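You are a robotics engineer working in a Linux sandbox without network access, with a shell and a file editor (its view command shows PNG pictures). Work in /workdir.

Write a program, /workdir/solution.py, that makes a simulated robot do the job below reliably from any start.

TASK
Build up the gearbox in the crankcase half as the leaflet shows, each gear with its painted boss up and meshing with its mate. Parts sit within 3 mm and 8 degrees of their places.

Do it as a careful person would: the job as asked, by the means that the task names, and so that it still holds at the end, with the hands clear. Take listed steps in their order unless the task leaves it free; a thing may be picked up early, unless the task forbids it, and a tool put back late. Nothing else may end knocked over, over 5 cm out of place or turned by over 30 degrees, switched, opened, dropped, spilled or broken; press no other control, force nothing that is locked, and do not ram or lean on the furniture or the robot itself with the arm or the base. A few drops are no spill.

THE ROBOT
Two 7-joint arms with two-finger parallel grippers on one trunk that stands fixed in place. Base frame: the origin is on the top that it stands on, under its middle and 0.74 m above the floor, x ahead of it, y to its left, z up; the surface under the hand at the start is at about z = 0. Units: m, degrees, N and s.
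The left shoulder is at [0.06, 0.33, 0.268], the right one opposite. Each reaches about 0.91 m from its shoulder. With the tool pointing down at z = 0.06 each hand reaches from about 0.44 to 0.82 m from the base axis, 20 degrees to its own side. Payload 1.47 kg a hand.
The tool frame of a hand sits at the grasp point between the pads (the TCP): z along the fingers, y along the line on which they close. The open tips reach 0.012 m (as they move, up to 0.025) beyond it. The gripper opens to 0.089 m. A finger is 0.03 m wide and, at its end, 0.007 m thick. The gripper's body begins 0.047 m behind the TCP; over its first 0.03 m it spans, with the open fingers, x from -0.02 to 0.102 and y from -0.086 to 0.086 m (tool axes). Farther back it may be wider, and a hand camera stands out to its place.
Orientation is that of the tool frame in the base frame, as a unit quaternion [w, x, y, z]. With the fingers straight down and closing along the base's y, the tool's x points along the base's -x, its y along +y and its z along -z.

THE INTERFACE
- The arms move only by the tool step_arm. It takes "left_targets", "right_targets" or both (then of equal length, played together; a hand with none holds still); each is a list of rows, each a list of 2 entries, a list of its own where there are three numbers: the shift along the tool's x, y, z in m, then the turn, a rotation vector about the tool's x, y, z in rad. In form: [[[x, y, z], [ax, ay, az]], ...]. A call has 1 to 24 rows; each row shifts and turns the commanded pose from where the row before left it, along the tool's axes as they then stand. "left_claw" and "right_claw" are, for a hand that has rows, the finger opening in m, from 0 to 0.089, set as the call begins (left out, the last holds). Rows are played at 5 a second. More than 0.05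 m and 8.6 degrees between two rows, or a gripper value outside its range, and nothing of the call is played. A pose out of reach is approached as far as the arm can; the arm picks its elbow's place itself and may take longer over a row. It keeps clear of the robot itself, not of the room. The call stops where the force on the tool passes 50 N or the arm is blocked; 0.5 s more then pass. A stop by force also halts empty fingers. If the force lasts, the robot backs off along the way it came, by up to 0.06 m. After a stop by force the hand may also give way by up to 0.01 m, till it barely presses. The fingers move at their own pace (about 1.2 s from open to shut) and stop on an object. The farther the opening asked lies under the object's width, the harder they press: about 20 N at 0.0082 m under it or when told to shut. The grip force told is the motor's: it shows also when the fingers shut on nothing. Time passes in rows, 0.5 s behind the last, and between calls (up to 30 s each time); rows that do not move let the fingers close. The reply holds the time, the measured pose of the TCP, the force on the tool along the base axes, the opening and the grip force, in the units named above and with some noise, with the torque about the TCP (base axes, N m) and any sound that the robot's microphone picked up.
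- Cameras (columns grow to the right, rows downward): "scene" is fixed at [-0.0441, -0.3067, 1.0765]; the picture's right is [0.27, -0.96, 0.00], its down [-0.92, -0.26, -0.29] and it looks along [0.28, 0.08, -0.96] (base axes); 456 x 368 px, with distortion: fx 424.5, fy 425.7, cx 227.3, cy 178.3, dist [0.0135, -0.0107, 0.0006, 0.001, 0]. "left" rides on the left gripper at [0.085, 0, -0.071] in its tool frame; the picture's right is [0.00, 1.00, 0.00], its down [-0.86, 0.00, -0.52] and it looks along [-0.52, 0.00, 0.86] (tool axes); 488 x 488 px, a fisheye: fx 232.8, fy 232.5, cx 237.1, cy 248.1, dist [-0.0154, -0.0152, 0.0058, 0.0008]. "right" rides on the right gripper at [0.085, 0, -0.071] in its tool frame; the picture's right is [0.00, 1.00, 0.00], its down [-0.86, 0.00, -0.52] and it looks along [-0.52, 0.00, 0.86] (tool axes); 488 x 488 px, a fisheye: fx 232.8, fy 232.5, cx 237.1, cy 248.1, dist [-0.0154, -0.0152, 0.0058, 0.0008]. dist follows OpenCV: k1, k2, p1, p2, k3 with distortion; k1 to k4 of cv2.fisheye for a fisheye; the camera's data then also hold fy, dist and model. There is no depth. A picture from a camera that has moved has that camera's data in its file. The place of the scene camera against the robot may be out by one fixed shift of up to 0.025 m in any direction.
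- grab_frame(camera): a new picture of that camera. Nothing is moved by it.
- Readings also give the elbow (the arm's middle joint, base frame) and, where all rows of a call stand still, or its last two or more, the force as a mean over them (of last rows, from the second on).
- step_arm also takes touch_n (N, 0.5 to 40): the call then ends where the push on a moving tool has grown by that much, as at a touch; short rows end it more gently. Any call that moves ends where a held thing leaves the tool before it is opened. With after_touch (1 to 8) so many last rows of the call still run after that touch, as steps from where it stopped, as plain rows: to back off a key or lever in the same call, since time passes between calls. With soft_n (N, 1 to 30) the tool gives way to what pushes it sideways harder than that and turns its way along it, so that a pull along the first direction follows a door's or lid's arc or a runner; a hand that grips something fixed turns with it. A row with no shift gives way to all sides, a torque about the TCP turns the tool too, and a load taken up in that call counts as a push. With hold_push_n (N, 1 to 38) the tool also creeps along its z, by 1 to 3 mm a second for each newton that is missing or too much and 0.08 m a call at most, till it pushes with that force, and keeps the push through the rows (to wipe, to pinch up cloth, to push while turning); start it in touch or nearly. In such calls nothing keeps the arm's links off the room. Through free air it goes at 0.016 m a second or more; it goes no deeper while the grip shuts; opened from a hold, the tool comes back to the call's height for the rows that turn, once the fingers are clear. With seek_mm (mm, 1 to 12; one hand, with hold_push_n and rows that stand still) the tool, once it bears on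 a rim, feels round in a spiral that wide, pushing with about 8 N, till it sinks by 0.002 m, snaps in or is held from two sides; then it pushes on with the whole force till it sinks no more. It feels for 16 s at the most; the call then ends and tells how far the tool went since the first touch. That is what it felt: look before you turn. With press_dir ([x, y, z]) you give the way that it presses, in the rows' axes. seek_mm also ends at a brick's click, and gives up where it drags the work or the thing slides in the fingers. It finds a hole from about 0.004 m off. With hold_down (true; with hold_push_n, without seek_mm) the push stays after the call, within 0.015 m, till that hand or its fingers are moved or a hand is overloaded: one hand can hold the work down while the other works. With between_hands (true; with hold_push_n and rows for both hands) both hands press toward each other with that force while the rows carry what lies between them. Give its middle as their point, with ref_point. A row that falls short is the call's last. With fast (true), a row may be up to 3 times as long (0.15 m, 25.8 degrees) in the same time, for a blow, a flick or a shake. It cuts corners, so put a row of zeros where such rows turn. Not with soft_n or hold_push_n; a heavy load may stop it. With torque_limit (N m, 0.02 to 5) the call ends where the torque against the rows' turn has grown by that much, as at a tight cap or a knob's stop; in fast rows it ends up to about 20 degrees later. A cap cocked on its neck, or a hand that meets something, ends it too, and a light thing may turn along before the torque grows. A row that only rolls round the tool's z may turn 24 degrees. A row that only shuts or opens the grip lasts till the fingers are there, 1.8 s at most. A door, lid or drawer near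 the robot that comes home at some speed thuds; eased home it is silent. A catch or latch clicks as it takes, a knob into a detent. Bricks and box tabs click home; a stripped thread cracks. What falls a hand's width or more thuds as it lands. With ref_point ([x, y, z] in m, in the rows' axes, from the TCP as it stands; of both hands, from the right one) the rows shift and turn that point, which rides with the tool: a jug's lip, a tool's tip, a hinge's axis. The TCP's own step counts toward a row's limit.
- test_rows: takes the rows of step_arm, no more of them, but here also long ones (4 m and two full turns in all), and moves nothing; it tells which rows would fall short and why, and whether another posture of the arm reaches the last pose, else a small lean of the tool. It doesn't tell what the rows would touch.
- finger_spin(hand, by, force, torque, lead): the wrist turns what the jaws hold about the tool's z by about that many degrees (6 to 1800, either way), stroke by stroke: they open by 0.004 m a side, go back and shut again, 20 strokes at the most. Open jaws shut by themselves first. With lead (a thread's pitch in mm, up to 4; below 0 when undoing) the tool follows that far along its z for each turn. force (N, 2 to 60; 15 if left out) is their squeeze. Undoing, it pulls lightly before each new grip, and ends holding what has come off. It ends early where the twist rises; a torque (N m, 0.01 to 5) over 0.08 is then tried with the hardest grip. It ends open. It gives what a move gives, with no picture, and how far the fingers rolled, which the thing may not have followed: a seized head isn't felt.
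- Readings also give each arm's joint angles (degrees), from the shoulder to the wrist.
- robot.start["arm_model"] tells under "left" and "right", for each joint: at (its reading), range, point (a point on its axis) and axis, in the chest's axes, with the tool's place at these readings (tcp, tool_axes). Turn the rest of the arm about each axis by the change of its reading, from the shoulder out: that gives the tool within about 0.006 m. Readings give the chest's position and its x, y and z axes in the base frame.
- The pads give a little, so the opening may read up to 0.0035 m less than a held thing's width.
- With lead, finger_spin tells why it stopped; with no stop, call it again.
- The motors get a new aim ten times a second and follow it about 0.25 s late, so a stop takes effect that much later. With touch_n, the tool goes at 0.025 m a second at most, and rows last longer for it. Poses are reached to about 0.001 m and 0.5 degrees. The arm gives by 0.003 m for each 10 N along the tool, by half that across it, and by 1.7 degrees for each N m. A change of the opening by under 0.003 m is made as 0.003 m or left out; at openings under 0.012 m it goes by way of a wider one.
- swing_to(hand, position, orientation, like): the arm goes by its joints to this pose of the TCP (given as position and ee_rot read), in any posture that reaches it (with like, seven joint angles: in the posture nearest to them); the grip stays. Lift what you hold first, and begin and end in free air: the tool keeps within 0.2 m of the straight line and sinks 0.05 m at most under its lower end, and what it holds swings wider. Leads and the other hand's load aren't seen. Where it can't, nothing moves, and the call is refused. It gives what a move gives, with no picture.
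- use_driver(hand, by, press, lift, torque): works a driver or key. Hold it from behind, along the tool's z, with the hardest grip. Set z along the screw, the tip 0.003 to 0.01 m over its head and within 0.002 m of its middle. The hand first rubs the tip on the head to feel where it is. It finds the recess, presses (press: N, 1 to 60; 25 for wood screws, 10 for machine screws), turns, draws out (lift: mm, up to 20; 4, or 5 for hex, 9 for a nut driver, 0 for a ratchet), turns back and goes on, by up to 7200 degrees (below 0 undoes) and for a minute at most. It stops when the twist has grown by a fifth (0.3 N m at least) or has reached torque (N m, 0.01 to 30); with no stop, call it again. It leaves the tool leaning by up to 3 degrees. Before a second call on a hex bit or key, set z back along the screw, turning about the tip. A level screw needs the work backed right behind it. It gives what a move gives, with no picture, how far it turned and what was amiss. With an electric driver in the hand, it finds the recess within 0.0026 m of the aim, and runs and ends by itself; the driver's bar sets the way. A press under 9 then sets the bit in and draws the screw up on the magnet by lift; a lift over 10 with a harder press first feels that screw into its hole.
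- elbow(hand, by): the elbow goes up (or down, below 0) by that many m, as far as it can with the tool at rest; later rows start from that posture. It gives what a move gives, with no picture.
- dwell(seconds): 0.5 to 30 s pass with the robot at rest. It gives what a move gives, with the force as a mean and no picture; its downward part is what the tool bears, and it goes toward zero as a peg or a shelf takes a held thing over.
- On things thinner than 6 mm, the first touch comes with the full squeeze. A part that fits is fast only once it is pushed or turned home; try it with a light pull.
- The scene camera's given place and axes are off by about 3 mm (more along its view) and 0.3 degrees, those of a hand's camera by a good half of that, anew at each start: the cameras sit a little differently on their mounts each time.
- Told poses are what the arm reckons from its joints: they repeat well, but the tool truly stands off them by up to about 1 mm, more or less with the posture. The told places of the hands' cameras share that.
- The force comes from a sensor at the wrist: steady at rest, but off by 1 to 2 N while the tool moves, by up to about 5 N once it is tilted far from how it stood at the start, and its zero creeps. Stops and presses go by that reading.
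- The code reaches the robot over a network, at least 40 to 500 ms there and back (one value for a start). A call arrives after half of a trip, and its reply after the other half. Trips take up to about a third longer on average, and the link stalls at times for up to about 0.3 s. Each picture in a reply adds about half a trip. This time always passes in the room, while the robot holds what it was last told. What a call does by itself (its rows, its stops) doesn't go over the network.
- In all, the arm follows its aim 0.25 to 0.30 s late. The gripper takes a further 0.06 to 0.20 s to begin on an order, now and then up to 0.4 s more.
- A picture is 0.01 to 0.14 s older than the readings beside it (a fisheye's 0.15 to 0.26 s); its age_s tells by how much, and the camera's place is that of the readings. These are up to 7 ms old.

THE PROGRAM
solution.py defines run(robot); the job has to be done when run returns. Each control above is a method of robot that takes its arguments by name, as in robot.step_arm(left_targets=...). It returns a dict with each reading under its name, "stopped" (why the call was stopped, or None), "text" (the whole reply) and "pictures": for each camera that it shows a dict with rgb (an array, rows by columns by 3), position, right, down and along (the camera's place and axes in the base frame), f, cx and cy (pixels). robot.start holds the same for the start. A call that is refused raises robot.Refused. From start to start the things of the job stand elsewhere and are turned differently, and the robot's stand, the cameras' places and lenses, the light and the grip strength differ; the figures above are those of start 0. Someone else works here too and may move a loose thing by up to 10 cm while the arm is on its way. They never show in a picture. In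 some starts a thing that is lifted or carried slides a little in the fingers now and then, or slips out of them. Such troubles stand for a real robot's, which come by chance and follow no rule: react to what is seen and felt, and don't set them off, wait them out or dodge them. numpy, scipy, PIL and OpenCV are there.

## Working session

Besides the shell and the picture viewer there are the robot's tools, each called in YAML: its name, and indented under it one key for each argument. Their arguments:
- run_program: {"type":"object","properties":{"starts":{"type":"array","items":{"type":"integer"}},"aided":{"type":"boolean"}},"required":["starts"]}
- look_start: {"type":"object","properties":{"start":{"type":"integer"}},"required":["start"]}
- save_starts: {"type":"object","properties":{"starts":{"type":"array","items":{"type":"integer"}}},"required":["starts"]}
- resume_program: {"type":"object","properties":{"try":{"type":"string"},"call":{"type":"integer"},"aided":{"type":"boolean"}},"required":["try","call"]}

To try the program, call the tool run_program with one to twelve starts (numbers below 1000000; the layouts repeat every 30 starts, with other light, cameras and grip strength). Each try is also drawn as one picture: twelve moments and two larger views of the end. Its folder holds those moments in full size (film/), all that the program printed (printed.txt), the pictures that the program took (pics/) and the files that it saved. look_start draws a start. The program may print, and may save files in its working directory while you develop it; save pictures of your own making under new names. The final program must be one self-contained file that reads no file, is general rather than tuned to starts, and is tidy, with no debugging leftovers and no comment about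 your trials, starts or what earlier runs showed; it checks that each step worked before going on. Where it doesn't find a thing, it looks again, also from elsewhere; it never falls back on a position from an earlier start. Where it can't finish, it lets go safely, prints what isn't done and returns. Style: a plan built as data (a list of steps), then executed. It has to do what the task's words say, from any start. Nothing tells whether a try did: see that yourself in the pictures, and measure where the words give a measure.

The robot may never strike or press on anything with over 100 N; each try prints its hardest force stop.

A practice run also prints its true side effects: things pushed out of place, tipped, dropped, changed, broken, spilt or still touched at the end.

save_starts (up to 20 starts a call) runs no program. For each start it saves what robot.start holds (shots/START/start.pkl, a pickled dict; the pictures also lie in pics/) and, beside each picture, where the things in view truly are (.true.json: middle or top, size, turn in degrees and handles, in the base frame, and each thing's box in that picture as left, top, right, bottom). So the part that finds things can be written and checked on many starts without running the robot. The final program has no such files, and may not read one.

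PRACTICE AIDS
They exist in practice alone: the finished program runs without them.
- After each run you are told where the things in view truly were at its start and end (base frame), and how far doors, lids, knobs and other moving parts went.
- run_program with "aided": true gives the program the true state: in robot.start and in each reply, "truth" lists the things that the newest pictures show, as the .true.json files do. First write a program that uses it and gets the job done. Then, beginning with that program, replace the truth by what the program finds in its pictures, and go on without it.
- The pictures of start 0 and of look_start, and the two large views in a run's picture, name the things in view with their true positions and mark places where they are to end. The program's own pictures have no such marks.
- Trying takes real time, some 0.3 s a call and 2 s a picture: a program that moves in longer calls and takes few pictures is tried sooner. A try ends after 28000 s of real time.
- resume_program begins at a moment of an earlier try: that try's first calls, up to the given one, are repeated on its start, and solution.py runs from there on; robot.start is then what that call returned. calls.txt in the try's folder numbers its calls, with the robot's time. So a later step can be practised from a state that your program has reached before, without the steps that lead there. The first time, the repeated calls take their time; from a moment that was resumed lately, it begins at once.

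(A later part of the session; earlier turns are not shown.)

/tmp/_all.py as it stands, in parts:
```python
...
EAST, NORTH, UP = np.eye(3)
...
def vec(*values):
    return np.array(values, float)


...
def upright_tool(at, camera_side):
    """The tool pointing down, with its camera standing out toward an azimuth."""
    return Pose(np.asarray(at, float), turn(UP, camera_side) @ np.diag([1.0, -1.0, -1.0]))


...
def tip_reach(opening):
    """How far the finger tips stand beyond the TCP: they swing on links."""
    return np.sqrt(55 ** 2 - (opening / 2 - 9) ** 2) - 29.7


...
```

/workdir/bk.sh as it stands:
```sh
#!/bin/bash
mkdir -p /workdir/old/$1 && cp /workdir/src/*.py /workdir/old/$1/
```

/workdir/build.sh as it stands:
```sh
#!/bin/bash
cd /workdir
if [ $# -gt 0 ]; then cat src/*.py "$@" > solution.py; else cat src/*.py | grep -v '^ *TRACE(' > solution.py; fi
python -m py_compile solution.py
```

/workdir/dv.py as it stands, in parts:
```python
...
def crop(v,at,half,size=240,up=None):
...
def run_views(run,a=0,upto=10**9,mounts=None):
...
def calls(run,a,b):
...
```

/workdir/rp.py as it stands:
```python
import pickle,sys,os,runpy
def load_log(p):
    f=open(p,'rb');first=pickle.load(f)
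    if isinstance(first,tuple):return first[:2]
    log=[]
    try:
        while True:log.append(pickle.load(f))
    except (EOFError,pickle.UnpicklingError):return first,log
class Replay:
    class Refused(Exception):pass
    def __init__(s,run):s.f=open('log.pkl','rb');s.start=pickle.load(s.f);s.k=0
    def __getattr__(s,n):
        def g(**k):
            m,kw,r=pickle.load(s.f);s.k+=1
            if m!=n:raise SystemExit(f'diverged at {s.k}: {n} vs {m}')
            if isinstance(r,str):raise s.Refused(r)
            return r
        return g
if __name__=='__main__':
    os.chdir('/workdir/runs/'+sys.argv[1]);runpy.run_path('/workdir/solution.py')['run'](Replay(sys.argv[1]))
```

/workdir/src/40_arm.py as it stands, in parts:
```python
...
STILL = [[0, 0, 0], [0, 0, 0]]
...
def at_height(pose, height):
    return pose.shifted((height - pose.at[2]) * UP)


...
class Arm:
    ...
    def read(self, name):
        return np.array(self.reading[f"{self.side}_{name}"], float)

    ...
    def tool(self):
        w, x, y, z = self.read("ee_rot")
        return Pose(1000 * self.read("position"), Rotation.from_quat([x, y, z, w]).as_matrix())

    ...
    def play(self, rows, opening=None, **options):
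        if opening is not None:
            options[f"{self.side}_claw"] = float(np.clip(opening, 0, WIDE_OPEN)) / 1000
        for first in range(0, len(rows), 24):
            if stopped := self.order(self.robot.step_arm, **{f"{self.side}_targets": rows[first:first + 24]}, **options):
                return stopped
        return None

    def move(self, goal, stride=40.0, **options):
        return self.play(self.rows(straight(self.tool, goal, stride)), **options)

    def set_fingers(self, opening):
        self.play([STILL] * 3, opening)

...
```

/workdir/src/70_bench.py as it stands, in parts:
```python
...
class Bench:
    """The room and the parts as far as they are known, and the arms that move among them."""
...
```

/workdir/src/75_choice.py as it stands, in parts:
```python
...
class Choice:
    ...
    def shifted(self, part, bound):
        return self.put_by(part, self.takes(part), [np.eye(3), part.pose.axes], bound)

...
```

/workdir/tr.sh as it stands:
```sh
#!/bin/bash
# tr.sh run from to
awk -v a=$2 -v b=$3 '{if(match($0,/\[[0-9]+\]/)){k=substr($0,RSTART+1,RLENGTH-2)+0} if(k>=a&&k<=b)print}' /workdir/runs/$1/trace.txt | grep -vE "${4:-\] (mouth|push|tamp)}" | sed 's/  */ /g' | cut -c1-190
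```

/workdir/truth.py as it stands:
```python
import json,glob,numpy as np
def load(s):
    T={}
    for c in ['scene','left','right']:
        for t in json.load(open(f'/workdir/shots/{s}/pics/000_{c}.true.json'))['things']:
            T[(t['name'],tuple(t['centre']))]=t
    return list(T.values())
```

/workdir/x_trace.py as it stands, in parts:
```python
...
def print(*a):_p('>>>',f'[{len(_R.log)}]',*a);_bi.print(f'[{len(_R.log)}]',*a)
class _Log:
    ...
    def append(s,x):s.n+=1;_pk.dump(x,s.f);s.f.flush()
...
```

```bash
cd /workdir && export OMP_NUM_THREADS=1 OPENBLAS_NUM_THREADS=1; python -c "
from dv import *
calls('042_start37',402,415);print();calls('042_start59',471,494)" | cut -c1-250; ./tr.sh 042_start37 552 606;./tr.sh 042_start7 428 480
```

```text
402 r 17 t756 [ 419.8 -103.2   86. ] lean 0 side 11 F [0.2 0.3 0.2] M [-0.03  0.03  0.  ] gap 22.7 J [ 19   5  13 137  -2  38  23] {'right_claw': 0.0228} 
403 grab_frame 
404 r 1 t758 [ 419.3 -102.1   71.9] lean 0 side 10 F [0.2 0.3 0.1] M [-0.05  0.02  0.  ] gap 22.7 J [ 19   7  13 137  -3  36  24]  
405 r 8 t760 [ 419.7 -102.3   51.2] lean 0 side 10 F [ 0.1 -0.1  1.4] M [-0.05  0.06  0.01] gap 22.7 J [ 20  10  12 138  -4  32  25] {'touch_n': 4} stopped in row 7 (right hand): the force on the tool changed
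406 r 4 t761 [ 418.8 -103.4   85.4] lean 0 side 10 F [0.1 0.3 0.1] M [-0.04  0.02 -0.01] gap 22.7 J [ 19   5  13 137  -2  38  24]  
407 test_rows every row is in reach
408 r 17 t768 [ 394.3 -107.2  174.4] lean 0 side 91 F [ 0.1  0.3 -0.1] M [-0.03  0.02 -0.01] gap 22.7 J [ 24  -9   9 136   2  53 -58]  
409 grab_frame 
410 r 18 t772 [415.6 -92.8  85.9] lean 10 side 10 F [0.1 0.8 0.2] M [-0.1   0.01 -0.01] gap 22.7 J [ 22   9  16 132 -16  46  39] {'right_claw': 0.0228} 
411 grab_frame 
412 r 1 t773 [415.9 -95.4  71.4] lean 10 side 11 F [0.3 1.  0.2] M [-0.14  0.04 -0.01] gap 22.7 J [ 22  10  15 133 -17  43  39]  
413 r 7 t775 [416.3 -97.8  53.9] lean 10 side 11 F [0.4 0.4 1. ] M [-0.11  0.07 -0.01] gap 22.7 J [ 22  12  15 134 -19  40  40] {'touch_n': 4} stopped in row 7 (right hand): the force on the tool changed
414 r 4 t776 [415.3 -92.   84.4] lean 10 side 11 F [0.1 0.9 0. ] M [-0.13  0.02 -0.01] gap 22.7 J [ 22   8  16 132 -16  45  38]  
415 r 24 t784 [ 291.2 -531.1  328.9] lean 0 side -40 F [0.2 0.2 0.3] M [-0.03  0.02 -0.01] gap 22.7 J [-14 -36 -19 130 -11  84  11]  

471 r 17 t893 [ 242.  -279.7   91.5] lean 0 side -0 F [-0.5  0.4  0.3] M [-0.05 -0.06 -0.01] gap 52.8 J [  8 -55  11 181  11  54   8] {'right_claw': 0.053} 
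472 grab_frame 
473 r 1 t894 [ 241.8 -279.9   85.7] lean 0 side -1 F [-0.2  0.4  0.2] M [-0.04 -0.02 -0.01] gap 52.8 J [  0 -55  23 181  24  54   0]   right hand out of reach, approached as far as the arm can: row 1 (row 1: the arm would meet the robot's body; short
474 r 7 t894 [ 241.9 -280.    85.7] lean 0 side -1 F [0.  0.6 0. ] M [-0.08  0.01 -0.01] gap 52.8 J [  0 -55  23 181  24  54   0] {'touch_n': 4}  right hand out of reach, approached as far as the arm can: row 1 (row 1: the arm would meet the robot's 
475 r 1 t895 [ 243.6 -280.5   90.8] lean 0 side -1 F [0.1 0.6 0. ] M [-0.1   0.01 -0.01] gap 52.8 J [  0 -56  23 180  23  56   1]  
476 test_rows every row is in reach
477 r 17 t900 [ 267.4 -274.2  175.3] lean 0 side 79 F [-0.6  0.4  0. ] M [-0.04 -0.08 -0.01] gap 52.8 J [ 14 -54   0 167   0  67 -64]  
478 grab_frame 
479 r 17 t904 [ 242.9 -281.2   91.2] lean 0 side -1 F [-0.3  0.5  0.1] M [-0.07 -0.03 -0.01] gap 52.8 J [  0 -57  23 181  23  56   0] {'right_claw': 0.053} 
480 grab_frame 
481 r 1 t905 [ 242.8 -281.1   83.4] lean 0 side -1 F [-0.6  0.3  0.3] M [-0.03 -0.08 -0.02] gap 52.8 J [  0 -54  23 181  24  54   0]   right hand out of reach, approached as far as the arm can: row 1 (row 1: the arm would meet the robot's body; short
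482 r 8 t905 [ 242.9 -281.1   83.6] lean 0 side -1 F [-0.6  0.2  0.3] M [-0.02 -0.07 -0.01] gap 52.8 J [  0 -54  23 181  24  54   0] {'touch_n': 4}  right hand out of reach, approached as far as the arm can: row 1 (row 1: the arm would meet the robot
483 r 1 t906 [ 243.1 -279.9   91.4] lean 0 side -1 F [-0.3  0.2  0.2] M [-0.01 -0.04 -0.02] gap 52.8 J [  0 -56  23 180  23  56   1]  
484 r 17 t910 [ 289.3 -531.4  328.9] lean 0 side -40 F [-0.2  0.9 -0.1] M [-0.11 -0.02 -0.02] gap 52.8 J [-36 -34  -4 131  -2  83   1]  
485 elbow 
486 test_rows every row is in reach
487 l 24 t917 [391.1 -36.2 240.3] lean 0 side -54 F [-0.2 -0.2  0.1] M [ 0.05 -0.03  0.  ] gap 43.2 J [ 31   4  18 110  -2  66  -4]  
488 l 10 t920 [ 217.  -193.9  175. ] lean 0 side -81 F [0.2 0.  0.3] M [0.01 0.03 0.  ] gap 43.2 J [ 47  20  30 104 -11  60   0]  
489 grab_frame 
490 l 17 t924 [ 243.1 -280.4   90.8] lean 0 side -1 F [-0.2  0.1  0.3] M [-0.01 -0.03  0.  ] gap 53.2 J [ 64  42  13  82 -10  58  78] {'left_claw': 0.053} 
491 grab_frame 
492 l 1 t925 [ 242.  -280.9   77.9] lean 0 side -0 F [ 0.6 -0.1 -0.1] M [0.01 0.09 0.01] gap 53.2 J [ 64  42  13  82 -11  57  79]  
493 l 5 t927 [ 241.4 -280.4   60.3] lean 0 side -0 F [-0.3  0.2  0.1] M [-0.01 -0.05  0.  ] gap 53.2 J [ 64  44  13  83 -11  55  79] {'touch_n': 4} 
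494 l 3 t928 [ 241.6 -280.3   60. ] lean 0 side -0 F [-0.2  0.   0. ] M [ 0.02 -0.03  0.01] gap 43.9 J [ 64  44  13  83 -11  55  79] {'left_claw': 0.031} 
== [554] carry t1064 dowel seat left cost 9.6 grip w10,12.5,90,-4.1,180 at [-192. -172. 5.] lean 0 tilt 90 twist -94>46
 [557] review dowel 0.44/0.66
>>> [557] near dowel (picture 10): something is not where it was
 [560] clear left True raise_elbow [ 42. -11. 37. 128. 8. 60. -25.]
 [563] clear left True unwind [ 3. -39. -28. 120. -17. 95. 19.]
 [570] clear left True raise_elbow [ 87. -4. -4. 124. -0. 60. -55.]
 [573] clear left True unwind [ 3. -39. -28. 121. -17. 94. 20.]
 [578] locate dowel 0.70 [ 128. -116. 5.] t90 
 test: left hand would fall short: row 7, 8, 9, 10, 11, 12, 13, 14, 15 (row 7: the arm would meet the other arm; short by 0.003 m and 18.0 degrees; another posture of the arm reaches the las
== [582] carry t1129 dowel seat right cost 9.8 grip w10,12.5,90,-4.1,180 at [-192. -163. 5.] lean 0 tilt 90 twist 104>110
 [587] inspect [-0.4 -0.2 -0. ] tilt 90.0 score 0.79 0.75 was 0.70 
 [590] closed gap 9.6 force 28.3 off [-0.5 0.8 0.9]
 [598] held [-2.9 0.1 0.1] tilt 0.3 sc 0.70 
 [601] down [ -3. 30. 6. 146. 68. 89. -176.] 155 left 5.9 F [ 0.7 -1.2 2.9] xy [ 0.9 -0.9]
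 ! 603 stopped in row 6 (right hand): it sank and bears again, or is held from two sides; the commanded pose is now t
 [603] seek [ -2. 31. 7. 146. 68. 88. -176.] 151 left -2.0 F [ 0.8 -1.6 2.9] xy [ 0.1 -0.1]
== [428] carry t803 dowel seat right cost 10.0 grip w10,12.5,90,-4.1,180 at [-191. -173. 5.] lean 0 tilt 90 twist 107>110
 [431] review dowel 0.50/0.66
>>> [431] near dowel (picture 10): something is not where it was
 [442] clear left True raise_elbow [ 42. -7. 40. 125. 6. 61. -56.]
 REFUSED swing_to it found no way there; nothing moved
 [447] clear left True unwind [ 3. -39. -28. 120. -17. 95. 19.]
 [452] locate dowel 0.69 [ 127. -117. 5.] t90 
 test: left hand would fall short: row 6, 7, 8, 9, 10, 11, 12, 13, 14 (row 6: the arm would meet the other arm; short by 0.004 m and 28.0 degrees; another posture of the arm reaches the last
== [456] carry t870 dowel seat right cost 9.8 grip w10,12.5,90,-4.1,180 at [-191. -164. 5.] lean 0 tilt 90 twist 104>110
 [461] inspect [ 1.6 0.5 -0. ] tilt 90.0 score 0.74 0.80 was 0.69 
 [464] closed gap 9.7 force 27.7 off [-0.3 0.5 0.9]
 [472] held [-0.9 0.4 0.3] tilt 0.7 sc 0.68 
 [475] down [ -6. 33. 10. 145. 67. 87. -176.] 146 left -1.4 F [-5.5 -0.5 -2.7] xy [0.4 1.1]
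```

```bash
cd /workdir && export OMP_NUM_THREADS=1 OPENBLAS_NUM_THREADS=1; cat > _a.py <<'E'
from dv import *
V={v.k:v for v in run_views('042_start37',390,425)}
print(list(V))
ims=[]
for k in (401,403,409,411,421,423):
    if k in V:
        im,to=crop(V[k],vec(405,-100,35),70,480);ims.append(np.clip(im*1.3,0,255).astype(np.uint8))
while len(ims)<6:ims.append(ims[0]*0)
cv2.imwrite('v/a.png',np.vstack([np.hstack(ims[:3]),np.hstack(ims[3:6])])[...,::-1])
E
python _a.py; grep -n "^SPINDLE\|^DRUM" -A4 src/30_shapes.py
```

```text
[392, 394, 396, 398, 401, 403, 409, 411, 420, 423]
145:DRUM = Turned([(0, 18, 6, GREY), (18, 80, 17.1, GREY), (80, 92.3, 5.8, GREY)],
146-              rings=[(z, 6, 15.3, GREY) for z in (18, 80)], chamfer=(0.8, 0.8))
147:SPINDLE = Turned([(0, 17.5, 6.8, GREY), (17.5, 22.5, 13.5, YELLOW), (22.5, 46, 12.4, GREY), (46, 50.3, 14, YELLOW),
148-                  (50.3, 88.4, 6.8, GREY)], rough=2, chamfer=(0.8, 0.8))
149-DOWEL = Turned([(0, 20, 5, GREY)], chamfer=(0.8, 2))
150-STRAINER = Plate(44, 5, 34, 4)
```

View /workdir/v/a.png

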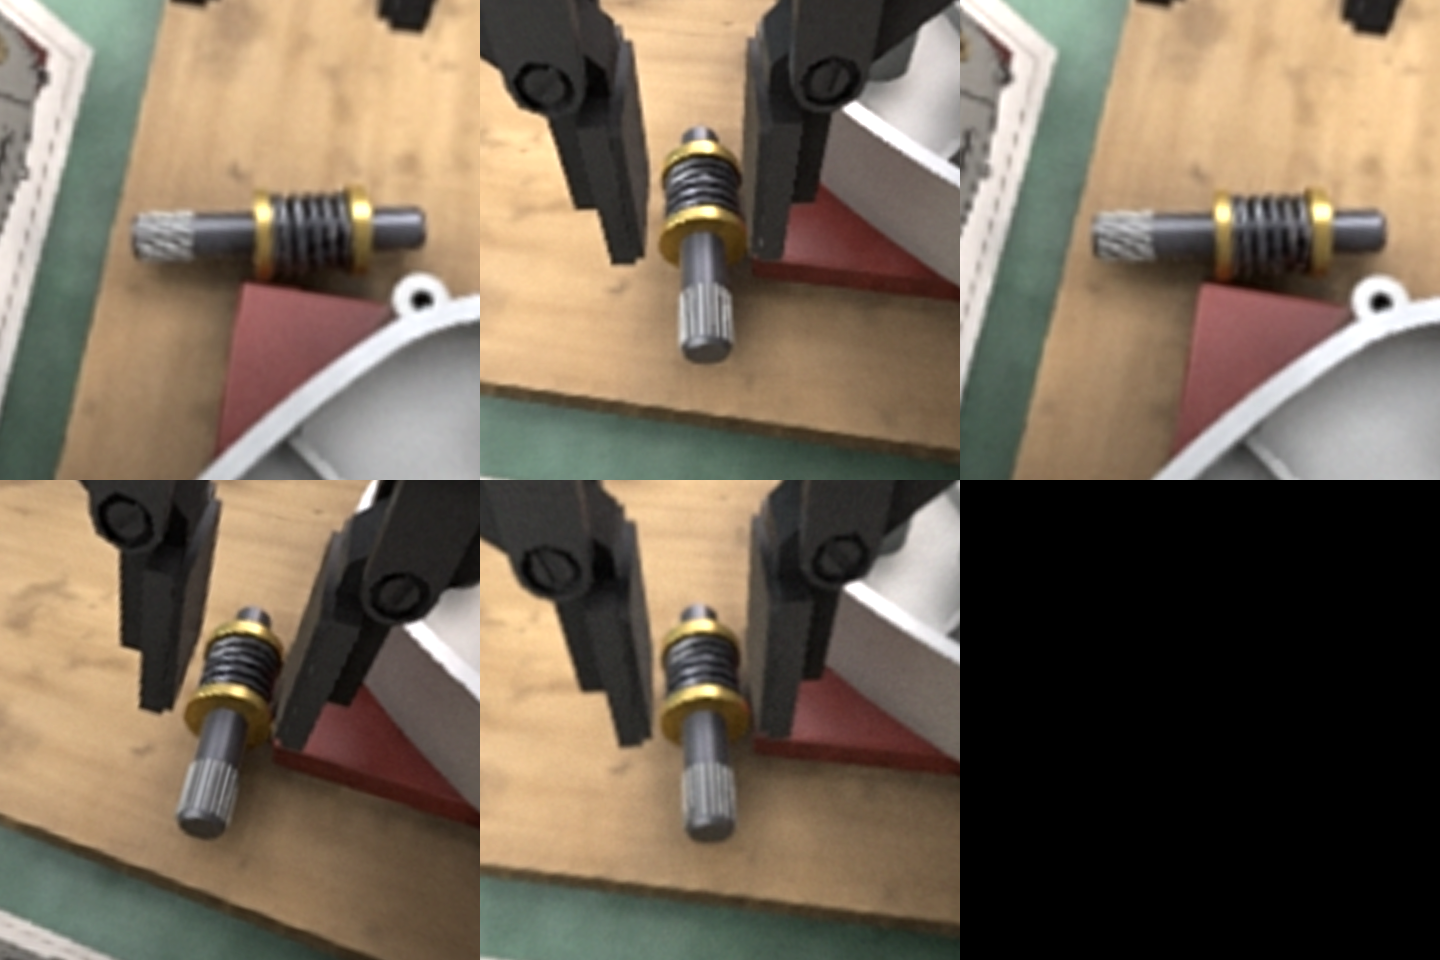

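```bash
cd /workdir && cat x_probe.py | head -40; sed -n 400,410p runs/042_start37/calls.txt | cut -c1-150; cat > x_probe.py <<'E'

def run(robot):
    import pickle
    b=Bench(robot);a=b.arms[1];out=[]
    print(a.tool.at,a.read('contact_force'),a.read('moment'))
    out.append((a.tool.at,a.tool.axes,a.gap,robot.grab_frame(camera='right')['pictures']['right']))
    for k in range(12):
        a.move(a.tool.shifted(-2*UP),1,touch_n=6);a.play([STILL]*3)
        print(a.tool.at.round(1),a.read('contact_force'),a.read('moment'),a.reading['stopped'])
        if a.read('contact_force')[2]>6:break
    out.append((a.tool.at,a.tool.axes,a.gap,robot.grab_frame(camera='right')['pictures']['right']))
    robot.grab_frame(camera='scene')
    pickle.dump(out,open('probe.pkl','wb'))
E
./build.sh x_probe.py
```

```text
def TRACE(*a):pass
def run(robot):
    print([l[:260] for l in robot.start['text'].split('\n') if not l.startswith(('left','chest'))])
400 752.4 s step_arm
401 752.4 s grab_frame
402 756.5 s step_arm
403 756.6 s grab_frame
404 757.8 s step_arm
405 759.9 s step_arm
406 761.3 s step_arm
407 763.5 s test_rows
408 767.5 s step_arm
409 767.5 s grab_frame
410 771.8 s step_arm
```

```bash
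cd /workdir && sed -i '1a def TRACE(*a):pass' x_probe.py && ./build.sh x_probe.py
```

```text
(no output)
```

resume_program:
  try: "042_start37"
  call: 404
  aided: true

```text
start 37: the program ran to its end; ended at 785 s after 27 calls; force stops 0; side effects: gb case is still touched; picture: runs/043_start37/film.png
truly, at the start (base frame, m): shaft bearing middle [0.203, 0.383, 0.018], turned 157.0 degrees; shaft bearing middle [0.186, 0.141, 0.018], turned -110.0 degrees; main shaft middle [0.365, 0.317, 0.064], turned 81.0 degrees; lay shaft middle [0.411, 0.285, 0.065], turned -90.0 degrees; white marked lay gear middle [0.416, -0.176, 0.02], turned 11.0 degrees; red marked main gear middle [0.367, 0.222, 0.02], turned 26.0 degrees; red marked lay gear middle [0.3, -0.312, 0.02], turned -10.0 degrees; yellow marked main gear middle [0.302, 0.291, 0.02], turned -114.0 degrees; yellow marked lay gear middle [0.308, -0.18, 0.02], turned -90.0 degrees; blue marked main gear middle [0.333, 0.385, 0.02], turned -90.0 degrees; blue marked lay gear middle [0.287, -0.243, 0.02], turned -92.0 degrees; thrust washer middle [0.248, 0.24, 0.021], turned -90.0 degrees; thrust washer middle [0.248, 0.3, 0.021], turned -90.0 degrees; shift drum middle [0.264, 0.369, 0.058], turned 119.0 degrees; kick start spindle middle [0.311, 0.22, 0.026], turned -89.0 degrees; oil strainer middle [0.193, -0.18, 0.029], turned -90.0 degrees
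truly, at the end (base frame, m): shaft bearing middle [0.319, 0.005, 0.056], turned 56.0 degrees; shaft bearing middle [0.319, 0.047, 0.056], turned -66.0 degrees; main shaft middle [0.319, 0.047, 0.09], turned -3.0 degrees; lay shaft middle [0.319, 0.005, 0.09], turned -139.0 degrees; white marked lay gear middle [0.319, 0.004, 0.071], turned 18.0 degrees; red marked main gear middle [0.319, 0.047, 0.087], turned -48.0 degrees; red marked lay gear middle [0.32, 0.004, 0.087], turned 62.0 degrees; yellow marked main gear middle [0.319, 0.047, 0.103], turned 173.0 degrees; yellow marked lay gear middle [0.32, 0.005, 0.103], turned -12.0 degrees; blue marked main gear middle [0.32, 0.046, 0.119], turned -179.0 degrees; blue marked lay gear middle [0.319, 0.004, 0.119], turned -29.0 degrees; thrust washer middle [0.32, 0.046, 0.128], turned -100.0 degrees; thrust washer middle [0.319, 0.004, 0.128], turned -107.0 degrees; shift drum middle [0.379, 0.029, 0.084], turned 89.0 degrees; kick start spindle middle [0.394, -0.107, 0.026], turned -79.0 degrees; oil strainer middle [0.193, -0.18, 0.029], turned -90.0 degrees
[ 419.3 -102.    72. ] [0.2 0.3 0.1] [-0.05  0.02  0.  ]
[ 419.5 -102.3   69.7] [0.  0.3 0.1] [-0.03  0.    0.  ] None
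[ 419.5 -102.2   67.7] [0.2 0.4 0.4] [-0.05  0.03  0.  ] None
[ 419.5 -102.1   65.7] [0.1 0.5 0.2] [-0.06  0.02  0.  ] None
[ 419.4 -102.3   63.4] [0.4 0.1 0.5] [-0.01  0.05  0.  ] None
[ 419.4 -102.1   62.4] [0.3 0.5 0.3] [-0.07  0.03  0.  ] None
[ 419.2 -102.1   59.6] [0.  0.2 0.3] [-0.03  0.    0.  ] None
[ 419.5 -102.1   57.6] [0.  0.5 0.2] [-0.07  0.    0.  ] None
[ 419.3 -102.1   56.4] [0.1 0.5 0.3] [-0.06  0.02  0.  ] None
[ 419.4 -102.    54.2] [0.1 0.1 0. ] [-0.01  0.01  0.  ] None
[ 419.6 -101.8   52. ] [0.4 0.1 0.5] [0.   0.04 0.01] None
[ 419.7 -102.    51.1] [-1.1  1.3  3. ] [0.   0.08 0.01] None
[ 419.7 -101.9   51.2] [0.2 0.2 0.8] [-0.03  0.02  0.01] None
```

```bash
cd /workdir && cat > x_probe.py <<'E'

def TRACE(*a):pass
def run(robot):
    b=Bench(robot);a=b.arms[1];c=vec(319.3,46.7,0)
    a.move(a.tool.shifted(60*UP));a.set_fingers(3)
    side=10
    for x,y,s in [(108,-130,0),(112,-130,0),(116,-130,0),(120,-130,0),(124,-130,0),(108,-142,0),(108,-146,0),(108,-150,0)]:
        T=upright_tool(c+vec(x,y,60),s);a.move(at_height(T,100));a.move(T)
        st=a.move(at_height(T,33),2,touch_n=3);print((x,y,s),'tip z',round(a.tool.at[2]-tip_reach(a.gap),1),round(a.gap,1),a.read('contact_force'),a.read('moment'))
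        a.move(at_height(T,100))
E
./build.sh x_probe.py
```

```text
(no output)
```

resume_program:
  try: "042_start37"
  call: 404
  aided: true

```text
start 37: the program ran to its end; ended at 800 s after 34 calls; force stops 0; side effects: none; picture: runs/044_start37/film.png
truly, at the start (base frame, m): shaft bearing middle [0.203, 0.383, 0.018], turned 157.0 degrees; shaft bearing middle [0.186, 0.141, 0.018], turned -110.0 degrees; main shaft middle [0.365, 0.317, 0.064], turned 81.0 degrees; lay shaft middle [0.411, 0.285, 0.065], turned -90.0 degrees; white marked lay gear middle [0.416, -0.176, 0.02], turned 11.0 degrees; red marked main gear middle [0.367, 0.222, 0.02], turned 26.0 degrees; red marked lay gear middle [0.3, -0.312, 0.02], turned -10.0 degrees; yellow marked main gear middle [0.302, 0.291, 0.02], turned -114.0 degrees; yellow marked lay gear middle [0.308, -0.18, 0.02], turned -90.0 degrees; blue marked main gear middle [0.333, 0.385, 0.02], turned -90.0 degrees; blue marked lay gear middle [0.287, -0.243, 0.02], turned -92.0 degrees; thrust washer middle [0.248, 0.24, 0.021], turned -90.0 degrees; thrust washer middle [0.248, 0.3, 0.021], turned -90.0 degrees; shift drum middle [0.264, 0.369, 0.058], turned 119.0 degrees; kick start spindle middle [0.311, 0.22, 0.026], turned -89.0 degrees; oil strainer middle [0.193, -0.18, 0.029], turned -90.0 degrees
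truly, at the end (base frame, m): shaft bearing middle [0.319, 0.047, 0.056], turned -66.0 degrees; main shaft middle [0.319, 0.047, 0.09], turned -3.0 degrees; lay shaft middle [0.319, 0.005, 0.09], turned -139.0 degrees; white marked lay gear middle [0.319, 0.004, 0.071], turned 18.0 degrees; red marked main gear middle [0.319, 0.047, 0.087], turned -48.0 degrees; red marked lay gear middle [0.32, 0.004, 0.087], turned 62.0 degrees; yellow marked main gear middle [0.319, 0.047, 0.103], turned 173.0 degrees; yellow marked lay gear middle [0.32, 0.005, 0.103], turned -12.0 degrees; blue marked main gear middle [0.32, 0.046, 0.119], turned -179.0 degrees; blue marked lay gear middle [0.319, 0.004, 0.119], turned -29.0 degrees; thrust washer middle [0.319, 0.046, 0.128], turned -100.0 degrees; thrust washer middle [0.319, 0.004, 0.128], turned -107.0 degrees; shift drum middle [0.379, 0.029, 0.084], turned 89.0 degrees; kick start spindle middle [0.389, -0.107, 0.026], turned -96.0 degrees; oil strainer middle [0.193, -0.18, 0.029], turned -90.0 degrees; hollow dowel middle [0.128, -0.116, 0.005], turned -90.0 degrees
(108, -130, 0) tip z 18.5 3.8 [0.2 0.7 0.4] [-0.09  0.03  0.  ]
(112, -130, 0) tip z 12.0 3.2 [0.2 0.4 0.5] [-0.06  0.01  0.  ]
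(116, -130, 0) tip z 17.2 2.9 [0.2 0.2 0.2] [-0.02  0.02  0.  ]
(120, -130, 0) tip z 24.7 2.9 [-0.1  0.5  0.4] [-0.06 -0.02  0.  ]
(124, -130, 0) tip z 30.9 2.9 [0.1 0.2 0.3] [-0.02 -0.02 -0.01]
(108, -142, 0) tip z 30.5 2.9 [0.3 0.3 0.1] [-0.02  0.04  0.  ]
(108, -146, 0) tip z 31.6 2.9 [0.4 0.7 0.6] [-0.04  0.05 -0.01]
(108, -150, 0) tip z 31.9 2.9 [0.2 0.2 1. ] [-0.05  0.05  0.  ]
```

```bash
cd /workdir && ls && ls src old && wc -l src/*.py && cat build.sh && ./bk.sh draft14 ; ls old
```

```text
__pycache__
_a.py
_b.py
_b2.py
ba.py
ba1.py
bk.sh
build.sh
cal.pkl
cam.py
chg_base.txt
chg_new.txt
d3.py
dev_collect.py
devlib.py
drops.pkl
dv.py
ed.py
find.pkl
held.pkl
joints.pkl
loc.pkl
mont.py
old
pics
rods.pkl
rp.py
runs
seat.pkl
shots
skel.py
solution.py
src
start0
sv.pkl
sv_base.pkl
sv_base.txt
sv_new.txt
t24.pkl
t_c.py
t_case.py
t_chg.py
t_col.py
t_conf.py
t_dim.py
t_drop.py
t_end.py
t_find.py
t_find_show.py
t_fix.py
t_fix2.py
t_fix3.py
t_h.py
t_held.py
t_lay.py
t_loc.py
t_mem.py
t_moved.py
t_ov.py
t_plan.py
t_rank.py
t_seat.py
t_sv.py
t_terms.py
tr.sh
truth.py
v
x_drop.py
x_exp.py
x_phys.py
x_phys2.py
x_phys3.py
x_phys4.py
x_probe.py
x_trace.py
old:
45_room.py
draft1
draft10
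draft11
draft12
draft13
draft2
draft3
draft4
draft5
draft6
draft7
draft8
draft9
final_031.py
final_034.py
finder1

src:
00_head.py
05_hand.py
10_view.py
20_fit.py
25_case.py
30_shapes.py
32_room.py
34_sight.py
35_find.py
40_arm.py
50_grips.py
60_plan.py
70_bench.py
75_choice.py
80_job.py
   134 src/00_head.py
    42 src/05_hand.py
   129 src/10_view.py
    85 src/20_fit.py
   114 src/25_case.py
   150 src/30_shapes.py
   109 src/32_room.py
   117 src/34_sight.py
   278 src/35_find.py
   210 src/40_arm.py
   226 src/50_grips.py
    69 src/60_plan.py
   258 src/70_bench.py
    92 src/75_choice.py
   332 src/80_job.py
  2345 total
#!/bin/bash
cd /workdir
if [ $# -gt 0 ]; then cat src/*.py "$@" > solution.py; else cat src/*.py | grep -v '^ *TRACE(' > solution.py; fi
python -m py_compile solution.py
45_room.py
draft1
draft10
draft11
draft12
draft13
draft14
draft2
draft3
draft4
draft5
draft6
draft7
draft8
draft9
final_031.py
final_034.py
finder1
```

```bash
cd /workdir && cat src/80_job.py
```

```text
# ---------------------------------------------------------------- fitting the parts

ATTEMPTS = 16
TAMPING_GAP = 20
MOST_SLIDE = 40
MADE_OUT = 0.4


class Fitter:
    """Carries out the plan's steps."""

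    def __init__(self, bench):
        self.bench = bench

    def fit(self, step):
        """Fits one part, with fresh attempts after setbacks. Tells whether it sits."""
        self.bench.doubted.clear()
        for _ in range(ATTEMPTS):
            try:
                self.let_go()
                if part := self.recover(step) or self.advance(step):
                    self.confirm(step, part)
                    return True
            except Setback as setback:
                print(f"{step}: {setback}")
        return False

    def recover(self, step):
        """Looks for the parts that are sought, ever more widely. Gives the step's part if that is at its seat."""
        bench, home = self.bench, step.home(self.bench.case)
        lost = [part for part in bench.parts if not part.pose and part.lost_at is not None]
        for part in lost:
            if part.shape is step.shape and norm((part.lost_at - home.at)[:2]) < 40:
                rise, score = bench.look_at_seat(step, part)
                if score > SEATED + 0.06 + 0.01 * rise:
                    part.find(home.shifted(rise * UP), score)
                    part.sought = False
                    return part
        for part in lost:
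            spot, part.lost_at = part.lost_at, None
            if part.sought:
                bench.search_round(spot)
        if any(part.sought for part in lost) or not bench.loose(step.shape):
            bench.search_changes()
        if all(part.sought and part.refuted for part in bench.loose(step.shape)):
            bench.search_all()
        for part in bench.loose():
            part.sought = False
        return None

    def advance(self, step):
        """Makes one carry toward a step's end. Gives the part if it has been put in its seat."""
        home = step.handed_in(self.bench.case)
        carry = self.choose(step.shape, home)
        TRACE("carry", carry, carry.target is home)
        try:
            self.pick(carry)
            if carry.target.at[2] > IN_THE_AIR:
                carry = self.hand_over(carry, home)
            if carry.target is not home:
                return self.set_down(carry)
            self.insert(step, carry)
        except Setback as setback:
            carry.part.mishaps[carry.arm, carry.grip] += setback.blame
            raise
        return carry.part

    def choose(self, shape, home):
        """The next carry for one of the parts of a shape."""
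        bench = self.bench
        parts = [part for part in bench.loose(shape) if norm((part.middle - home.at)[:2]) < 15] or bench.loose(shape)
        if carry := Choice(bench, home).best(parts):
            return carry
        for part in parts:
            part.refute()
        raise Setback("no grip on it is in reach" if parts else "it is nowhere to be seen")

    def hand_over(self, give, home):
        """Holds the part out, and lets the other hand take it. Gives that hand's carry."""
        bench, giver, part = self.bench, give.arm, give.part
        bench.travel(giver, give.placing(give.target))
        views, part.pose = [giver.look()], give.pose
        for _ in range(3):
            if not self.see_held(give, *views):
                raise Setback("it cannot be made out in the fingers")
            if len(views) > 1 and between(give.pose.axis, part.pose.axis) < 7:
                break
            part.pose = give.pose
            if not (take := Choice(bench, home).taken_over(give)):
                raise Setback("the other hand cannot take it over")
            bench.travel(take.arm, take.pick.shifted(-80 * take.pick.axis), opening=take.grip.opening)
            views.append(take.arm.look())
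            give.check()
        TRACE("carry", take, take.target is home)
        pick, part.pose = moved_with(take.pick, part.pose, give.pose, not part.shape.round), give.pose
        self.grip(take, pick)
        self.release(give)
        giver.move(giver.tool.shifted(-70 * giver.tool.axis))
        take.check()
        return take

    def pick(self, carry):
        """Looks at the part from two sides, grips it and lifts it."""
        bench, part, arm, shape, grip = self.bench, carry.part, carry.arm, carry.part.shape, carry.grip
        side = lean_and_side(carry.pick.axes)[1] - 80 * np.sign(arm.twist(carry.pick))
        overview = bench.view_from(arm, vec(*part.middle[:2], max(LOOK_HEIGHT - 40, part.solid.high[2] + 110)), side)
        if not bench.review([overview], part.middle):
            raise Setback("something is not where it was", 0)
        bench.travel(arm, stood_off(carry.pick, part, grip.width), opening=grip.opening, then=carry.pick)
        close_up = arm.look()
        pose, score = either_way(shape, carry.source, [overview, close_up], bench.solids(part))
        close = Sight(shape, pose, close_up, bench.solids(part))
        TRACE("inspect", part, pose, score, rate([close], [pose])[0])
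        if score < part.bar or close.share > 0.5 and rate([close], [pose])[0] < part.bar - 0.1:
            part.refute()
            raise Setback("it is not where it was", 0.2)
        part.pose = pose
        pick = moved_with(carry.pick, carry.source, pose, not shape.round)
        if norm(pose.at - carry.source.at) > 6 or between(pick.axis, carry.pick.axis) > 7:
            raise Setback("it lies otherwise than it seemed", 0.2)
        self.grip(carry, pick)
        stopped = arm.move(arm.tool.shifted(25 * UP), 5, touch_n=10)
        carry.check()
        if stopped:
            arm.move(pick, 3, touch_n=4)
            self.release(carry)
            raise Setback("it is caught on something")

    def grip(self, carry, pick):
        """Goes down over the part by feel, and shuts the fingers on it."""
        part, arm, grip = carry.part, carry.arm, carry.grip
        above = stood_off(pick, part, grip.width)
        arm.move(above.shifted(14 * pick.axis))
        arm.move(pick.shifted(grip.sink * pick.axis), 1.5 if grip.sink else 4, touch_n=4)
        if (pick.at - arm.tool.at) @ pick.axis > 2.5:
            arm.move(above, 10)
            raise Setback("the fingers met something")
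        arm.set_fingers(grip.width - grip.squeeze)
        TRACE("closed", arm, pick)
        if not arm.pinches(grip.width):
            arm.set_fingers(max(arm.gap + grip.play, grip.opening))
            arm.move(above, 10)
            part.refute()
            raise Setback("the fingers did not close on it")
        carry.grasp(part.pose)

    def see_held(self, carry, *views):
        """Measures how the part lies in the fingers, as it may have slid or swung. Tells whether it is made out.

        A short part that hangs level in a good grip hardly swings before it has borne on something.
        """
        shape, tool = carry.part.shape, carry.arm.tool
        solids = self.bench.solids(carry.part)

        def sights_at(pose):
            return [Sight(shape, pose, view, solids + [hand_solid(tool, carry.arm.gap)] * (view is not views[0])) for view in views]

        expected, pinch = tool * carry.held, tool(carry.pinch)
        steady = shape.height <= 20 and carry.grip.cost < 2 and carry.source.axis[2] * expected.axis[2] > 0.99 and not carry.borne
        downs = [tool.axes @ unit(-UP @ pose.axes * (1, 0, 1)) for pose in (tool, carry.pick)]
        slips = list(itertools.product(downs, range(-3, int(min(shape.height + 8, MOST_SLIDE))), (0, -1, 1)))
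        poses, odds = [], []
        for angle in 0, -5, 5, -11, 11, -18, 18, -26, 26, -35, 35, -45, 45:
            swung = expected.turned(turn(tool.axes[:, 1], angle), pinch)
            poses += [swung.shifted(slide * down + aside * np.cross(tool.axes[:, 1], down)) for down, slide, aside in slips]
            odds += [0.002 * abs(slide) + 0.03 * abs(aside) + (0.08 if steady else 0.01) * np.sqrt(abs(angle))
                     for _, slide, aside in slips]
        pose = poses[(rate(sights_at(expected), poses) - odds).argmax()]
        sights = sights_at(pose)
        pose, _ = fit_pose(sights, pose, (1, 0.3, 1, 0.5, 0.7 if steady else 2, 0.1), axes=tool.axes)
        score = max(sight.rate(pose.at[None], pose.axes[None])[0] for sight in sights)
        TRACE("held", views[0], carry, pose, score)
        if score > MADE_OUT:
            carry.held = tool.inverse() * pose
        return score > MADE_OUT

    def see_mouth(self, step, carry, view):
        """The part's pose at home and where it enters its seat, as a view from close by shows them."""
        bench = self.bench
        home = step.home(bench.case_in(view, carry.arm))
        mouth = at_height(home, step.mouth)
        for shaft in bench.parts:
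            if shaft.shape is step.shaft:
                solids = bench.solids(shaft, carry.part) + [Part(step.shape, carry.pose).solid]
                pose, _ = fit_pose([Sight(shaft.shape, shaft.pose, view, solids)], shaft.pose, (1, 1, 0.01, 1, 1, 0.01))
                mouth = Pose(vec(*pose.along(shaft.shape.height)[:2], step.mouth), home.axes)
        TRACE("mouth", home.at - step.home(bench.case).at, mouth.at - at_height(home, step.mouth).at)
        return home, mouth

    def insert(self, step, carry):
        """Brings the part over its seat, aims by sight, lowers it by feel and lets go of it."""
        bench, arm, hover = self.bench, carry.arm, 20 if step.shaft else 30
        for _ in range(4):
            over = carry.placing(at_height(carry.target, step.mouth + hover))
            toward_camera = unit((over(CAMERA_IN_TOOL) - carry.target.at) * (1, 1, 0))
            bench.travel(arm, over.shifted(-30 * toward_camera) if step.shaft else over, then=carry.placing(carry.target))
            view = arm.look()
            if not self.see_held(carry, view):
                raise Setback("it cannot be made out in the fingers")
            place, solids = carry.placing(carry.target), bench.solids(carry.part)
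            if between(place.axis, over.axis) > 8 or gaps_along(solids, hand_points(carry.grip.opening), [place]).min() < -1.5:
                if not carry.divert([carry.target], solids):
                    raise Setback("it has shifted too far in the fingers")
                continue
            home, mouth = self.see_mouth(step, carry, view)
            arm.move(at_height(carry.placing(mouth), max(arm.tool.at[2], carry.placing(mouth).at[2] + 14)))
            if self.lower(step, carry, mouth, home):
                carry.part.pose = home
                return self.release(carry)
            arm.move(arm.tool.shifted((step.mouth + hover - carry.pose.at[2]) * UP), 5, touch_n=15)
            carry.check()
        raise Setback("it does not go in")

    def lower(self, step, carry, mouth, home):
        """Lowers the part till it bears; feels for the hole on a rim, and turns a gear till its teeth mesh."""
        arm, depth, carry.borne = carry.arm, step.mouth - step.foot, True

        def left():
            carry.check()
            return carry.pose.at[2] - step.foot

        if not arm.move(carry.placing(mouth.shifted(6 * UP)), 5, touch_n=4):
            way = straight(arm.tool, carry.placing(mouth.shifted(-min(6, depth) * UP)), 4)
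            way += straight(way[-1], carry.placing(home.shifted(-2 * UP)), 5)
            arm.play(arm.rows(way), touch_n=3)
        TRACE("down", carry, left())
        if left() > depth - 3:
            arm.press(3)
        if left() > depth - min(3, depth / 4):
            arm.press(5, seek_mm=3)
            TRACE("seek", carry, left())
        if 10 < left() < depth - 2:
            arm.move(arm.tool.shifted(-(left() + 2) * UP), 5, touch_n=6)
            TRACE("on", carry, left())
        for sense in (1, -1, -1, 1) if step.shaft and step.shape.teeth else ():
            if 3 < left() < depth - 10:
                arm.press(3, [arm.tool.turned(turn(UP, sense * angle), carry.pose.at) for angle in range(2, 25, 2)])
                TRACE("twist", carry, left())
        if step.tamped:
            return left() < depth + 4
        arm.press(step.push)
        TRACE("push", carry, left())
        if 2 < left() < 0.6 * depth:
            self.see_held(carry, arm.look())
        return left() < 0.6 * depth

    def release(self, carry):
        """Opens the fingers and draws them off the part."""
        arm = carry.arm
        arm.set_fingers(carry.grip.opening)
        arm.carry = None
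        arm.move(stood_off(arm.tool, carry.part, carry.grip.width), 10)

    def tamp(self, step):
        """Pushes a part home with the finger tips, after rubbing it round if it stands proud."""
        bench, top = self.bench, step.home(self.bench.case).along(step.shape.height + tip_reach(TAMPING_GAP))
        arm = min(bench.arms, key=lambda arm: norm(arm.tool.at - top))
        home = upright_tool(top, lean_and_side(arm.tool.axes)[1])
        bench.travel(arm, home.shifted(16 * UP), opening=TAMPING_GAP)
        arm.move(home.shifted(-2 * UP), 3, touch_n=3)
        TRACE("tamp", arm.tool.at - top)
        if arm.tool.at[2] > top[2] + 1.5:
            arm.press(4, [arm.tool.shifted(2 * np.sin(np.radians(angle / 4)) * heading(angle)) for angle in range(30, 721, 30)])
        arm.press(step.push)
        TRACE("tamp", arm.tool.at - top)
        arm.move(home.shifted(30 * UP))

    def confirm(self, step, part):
        """Checks by sight that the part sits at home."""
        if step.tamped:
            self.tamp(step)
        rise, score = self.bench.look_at_seat(step, part)
        if score < SEATED + 0.01 * max(rise - 4, 0):
            part.lose(part.middle)
            raise Setback("it is not to be seen at its seat")
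        part.seated = rise < 4
        part.pose = step.home(self.bench.case).shifted(0 if part.seated else rise * UP)
        part.expect(score)
        if not part.seated:
            raise Setback(f"it stands {rise} mm proud")

    def set_down(self, carry):
        """Puts the part down at its target, by feel."""
        arm = carry.arm
        self.bench.travel(arm, carry.placing(carry.target.shifted(30 * UP)), then=carry.placing(carry.target))
        self.see_held(carry, arm.look())
        arm.move(at_height(carry.placing(carry.target), max(arm.tool.at[2], carry.placing(carry.target).at[2] + 14)))
        if not arm.move(carry.placing(carry.target.shifted(5 * UP)), 5, touch_n=4):
            arm.move(carry.placing(carry.target.shifted(-4 * UP)), 1.5, touch_n=2)
        carry.check()
        carry.part.pose = carry.target
        self.release(carry)

    def let_go(self):
        """Puts aside what a hand still holds after a setback: upright if it can, else as it lay."""
        for carry in [arm.carry for arm in self.bench.arms if arm.carry]:
            carry.check()
            carry.part.pose, solids = carry.pose, self.bench.solids(carry.part)
            if not any(carry.divert(self.bench.free_places(carry.part, axes), solids) for axes in (np.eye(3), carry.source.axes)):
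                carry.target, carry.place = carry.source, carry.pick
            self.set_down(carry)

    def finish(self):
        """Leaves the hands empty and clear of the work."""
        for _ in range(3):
            try:
                self.let_go()
                for arm in self.bench.arms:
                    self.bench.travel(arm, arm.rest)
                return
            except Setback as setback:
                print(setback)


def stood_off(tool, part, opening):
    """The tool drawn back along itself till the finger tips are well clear of a part."""
    return tool.shifted((tool.local(part.pose(part.shape.skin))[:, 2].min() - tip_reach(opening) - 22) * tool.axis)


def run(robot):
    bench = Bench(robot)
    fitter, undone = Fitter(bench), list(PLAN)
    try:
        bench.survey()
        while undone and fitter.fit(undone[0]):
            undone.pop(0)
    except Setback as setback:
        print(setback)
    fitter.finish()
    print("Not done: " + ", ".join(map(str, undone)) if undone else "The gearbox is built up.")
```

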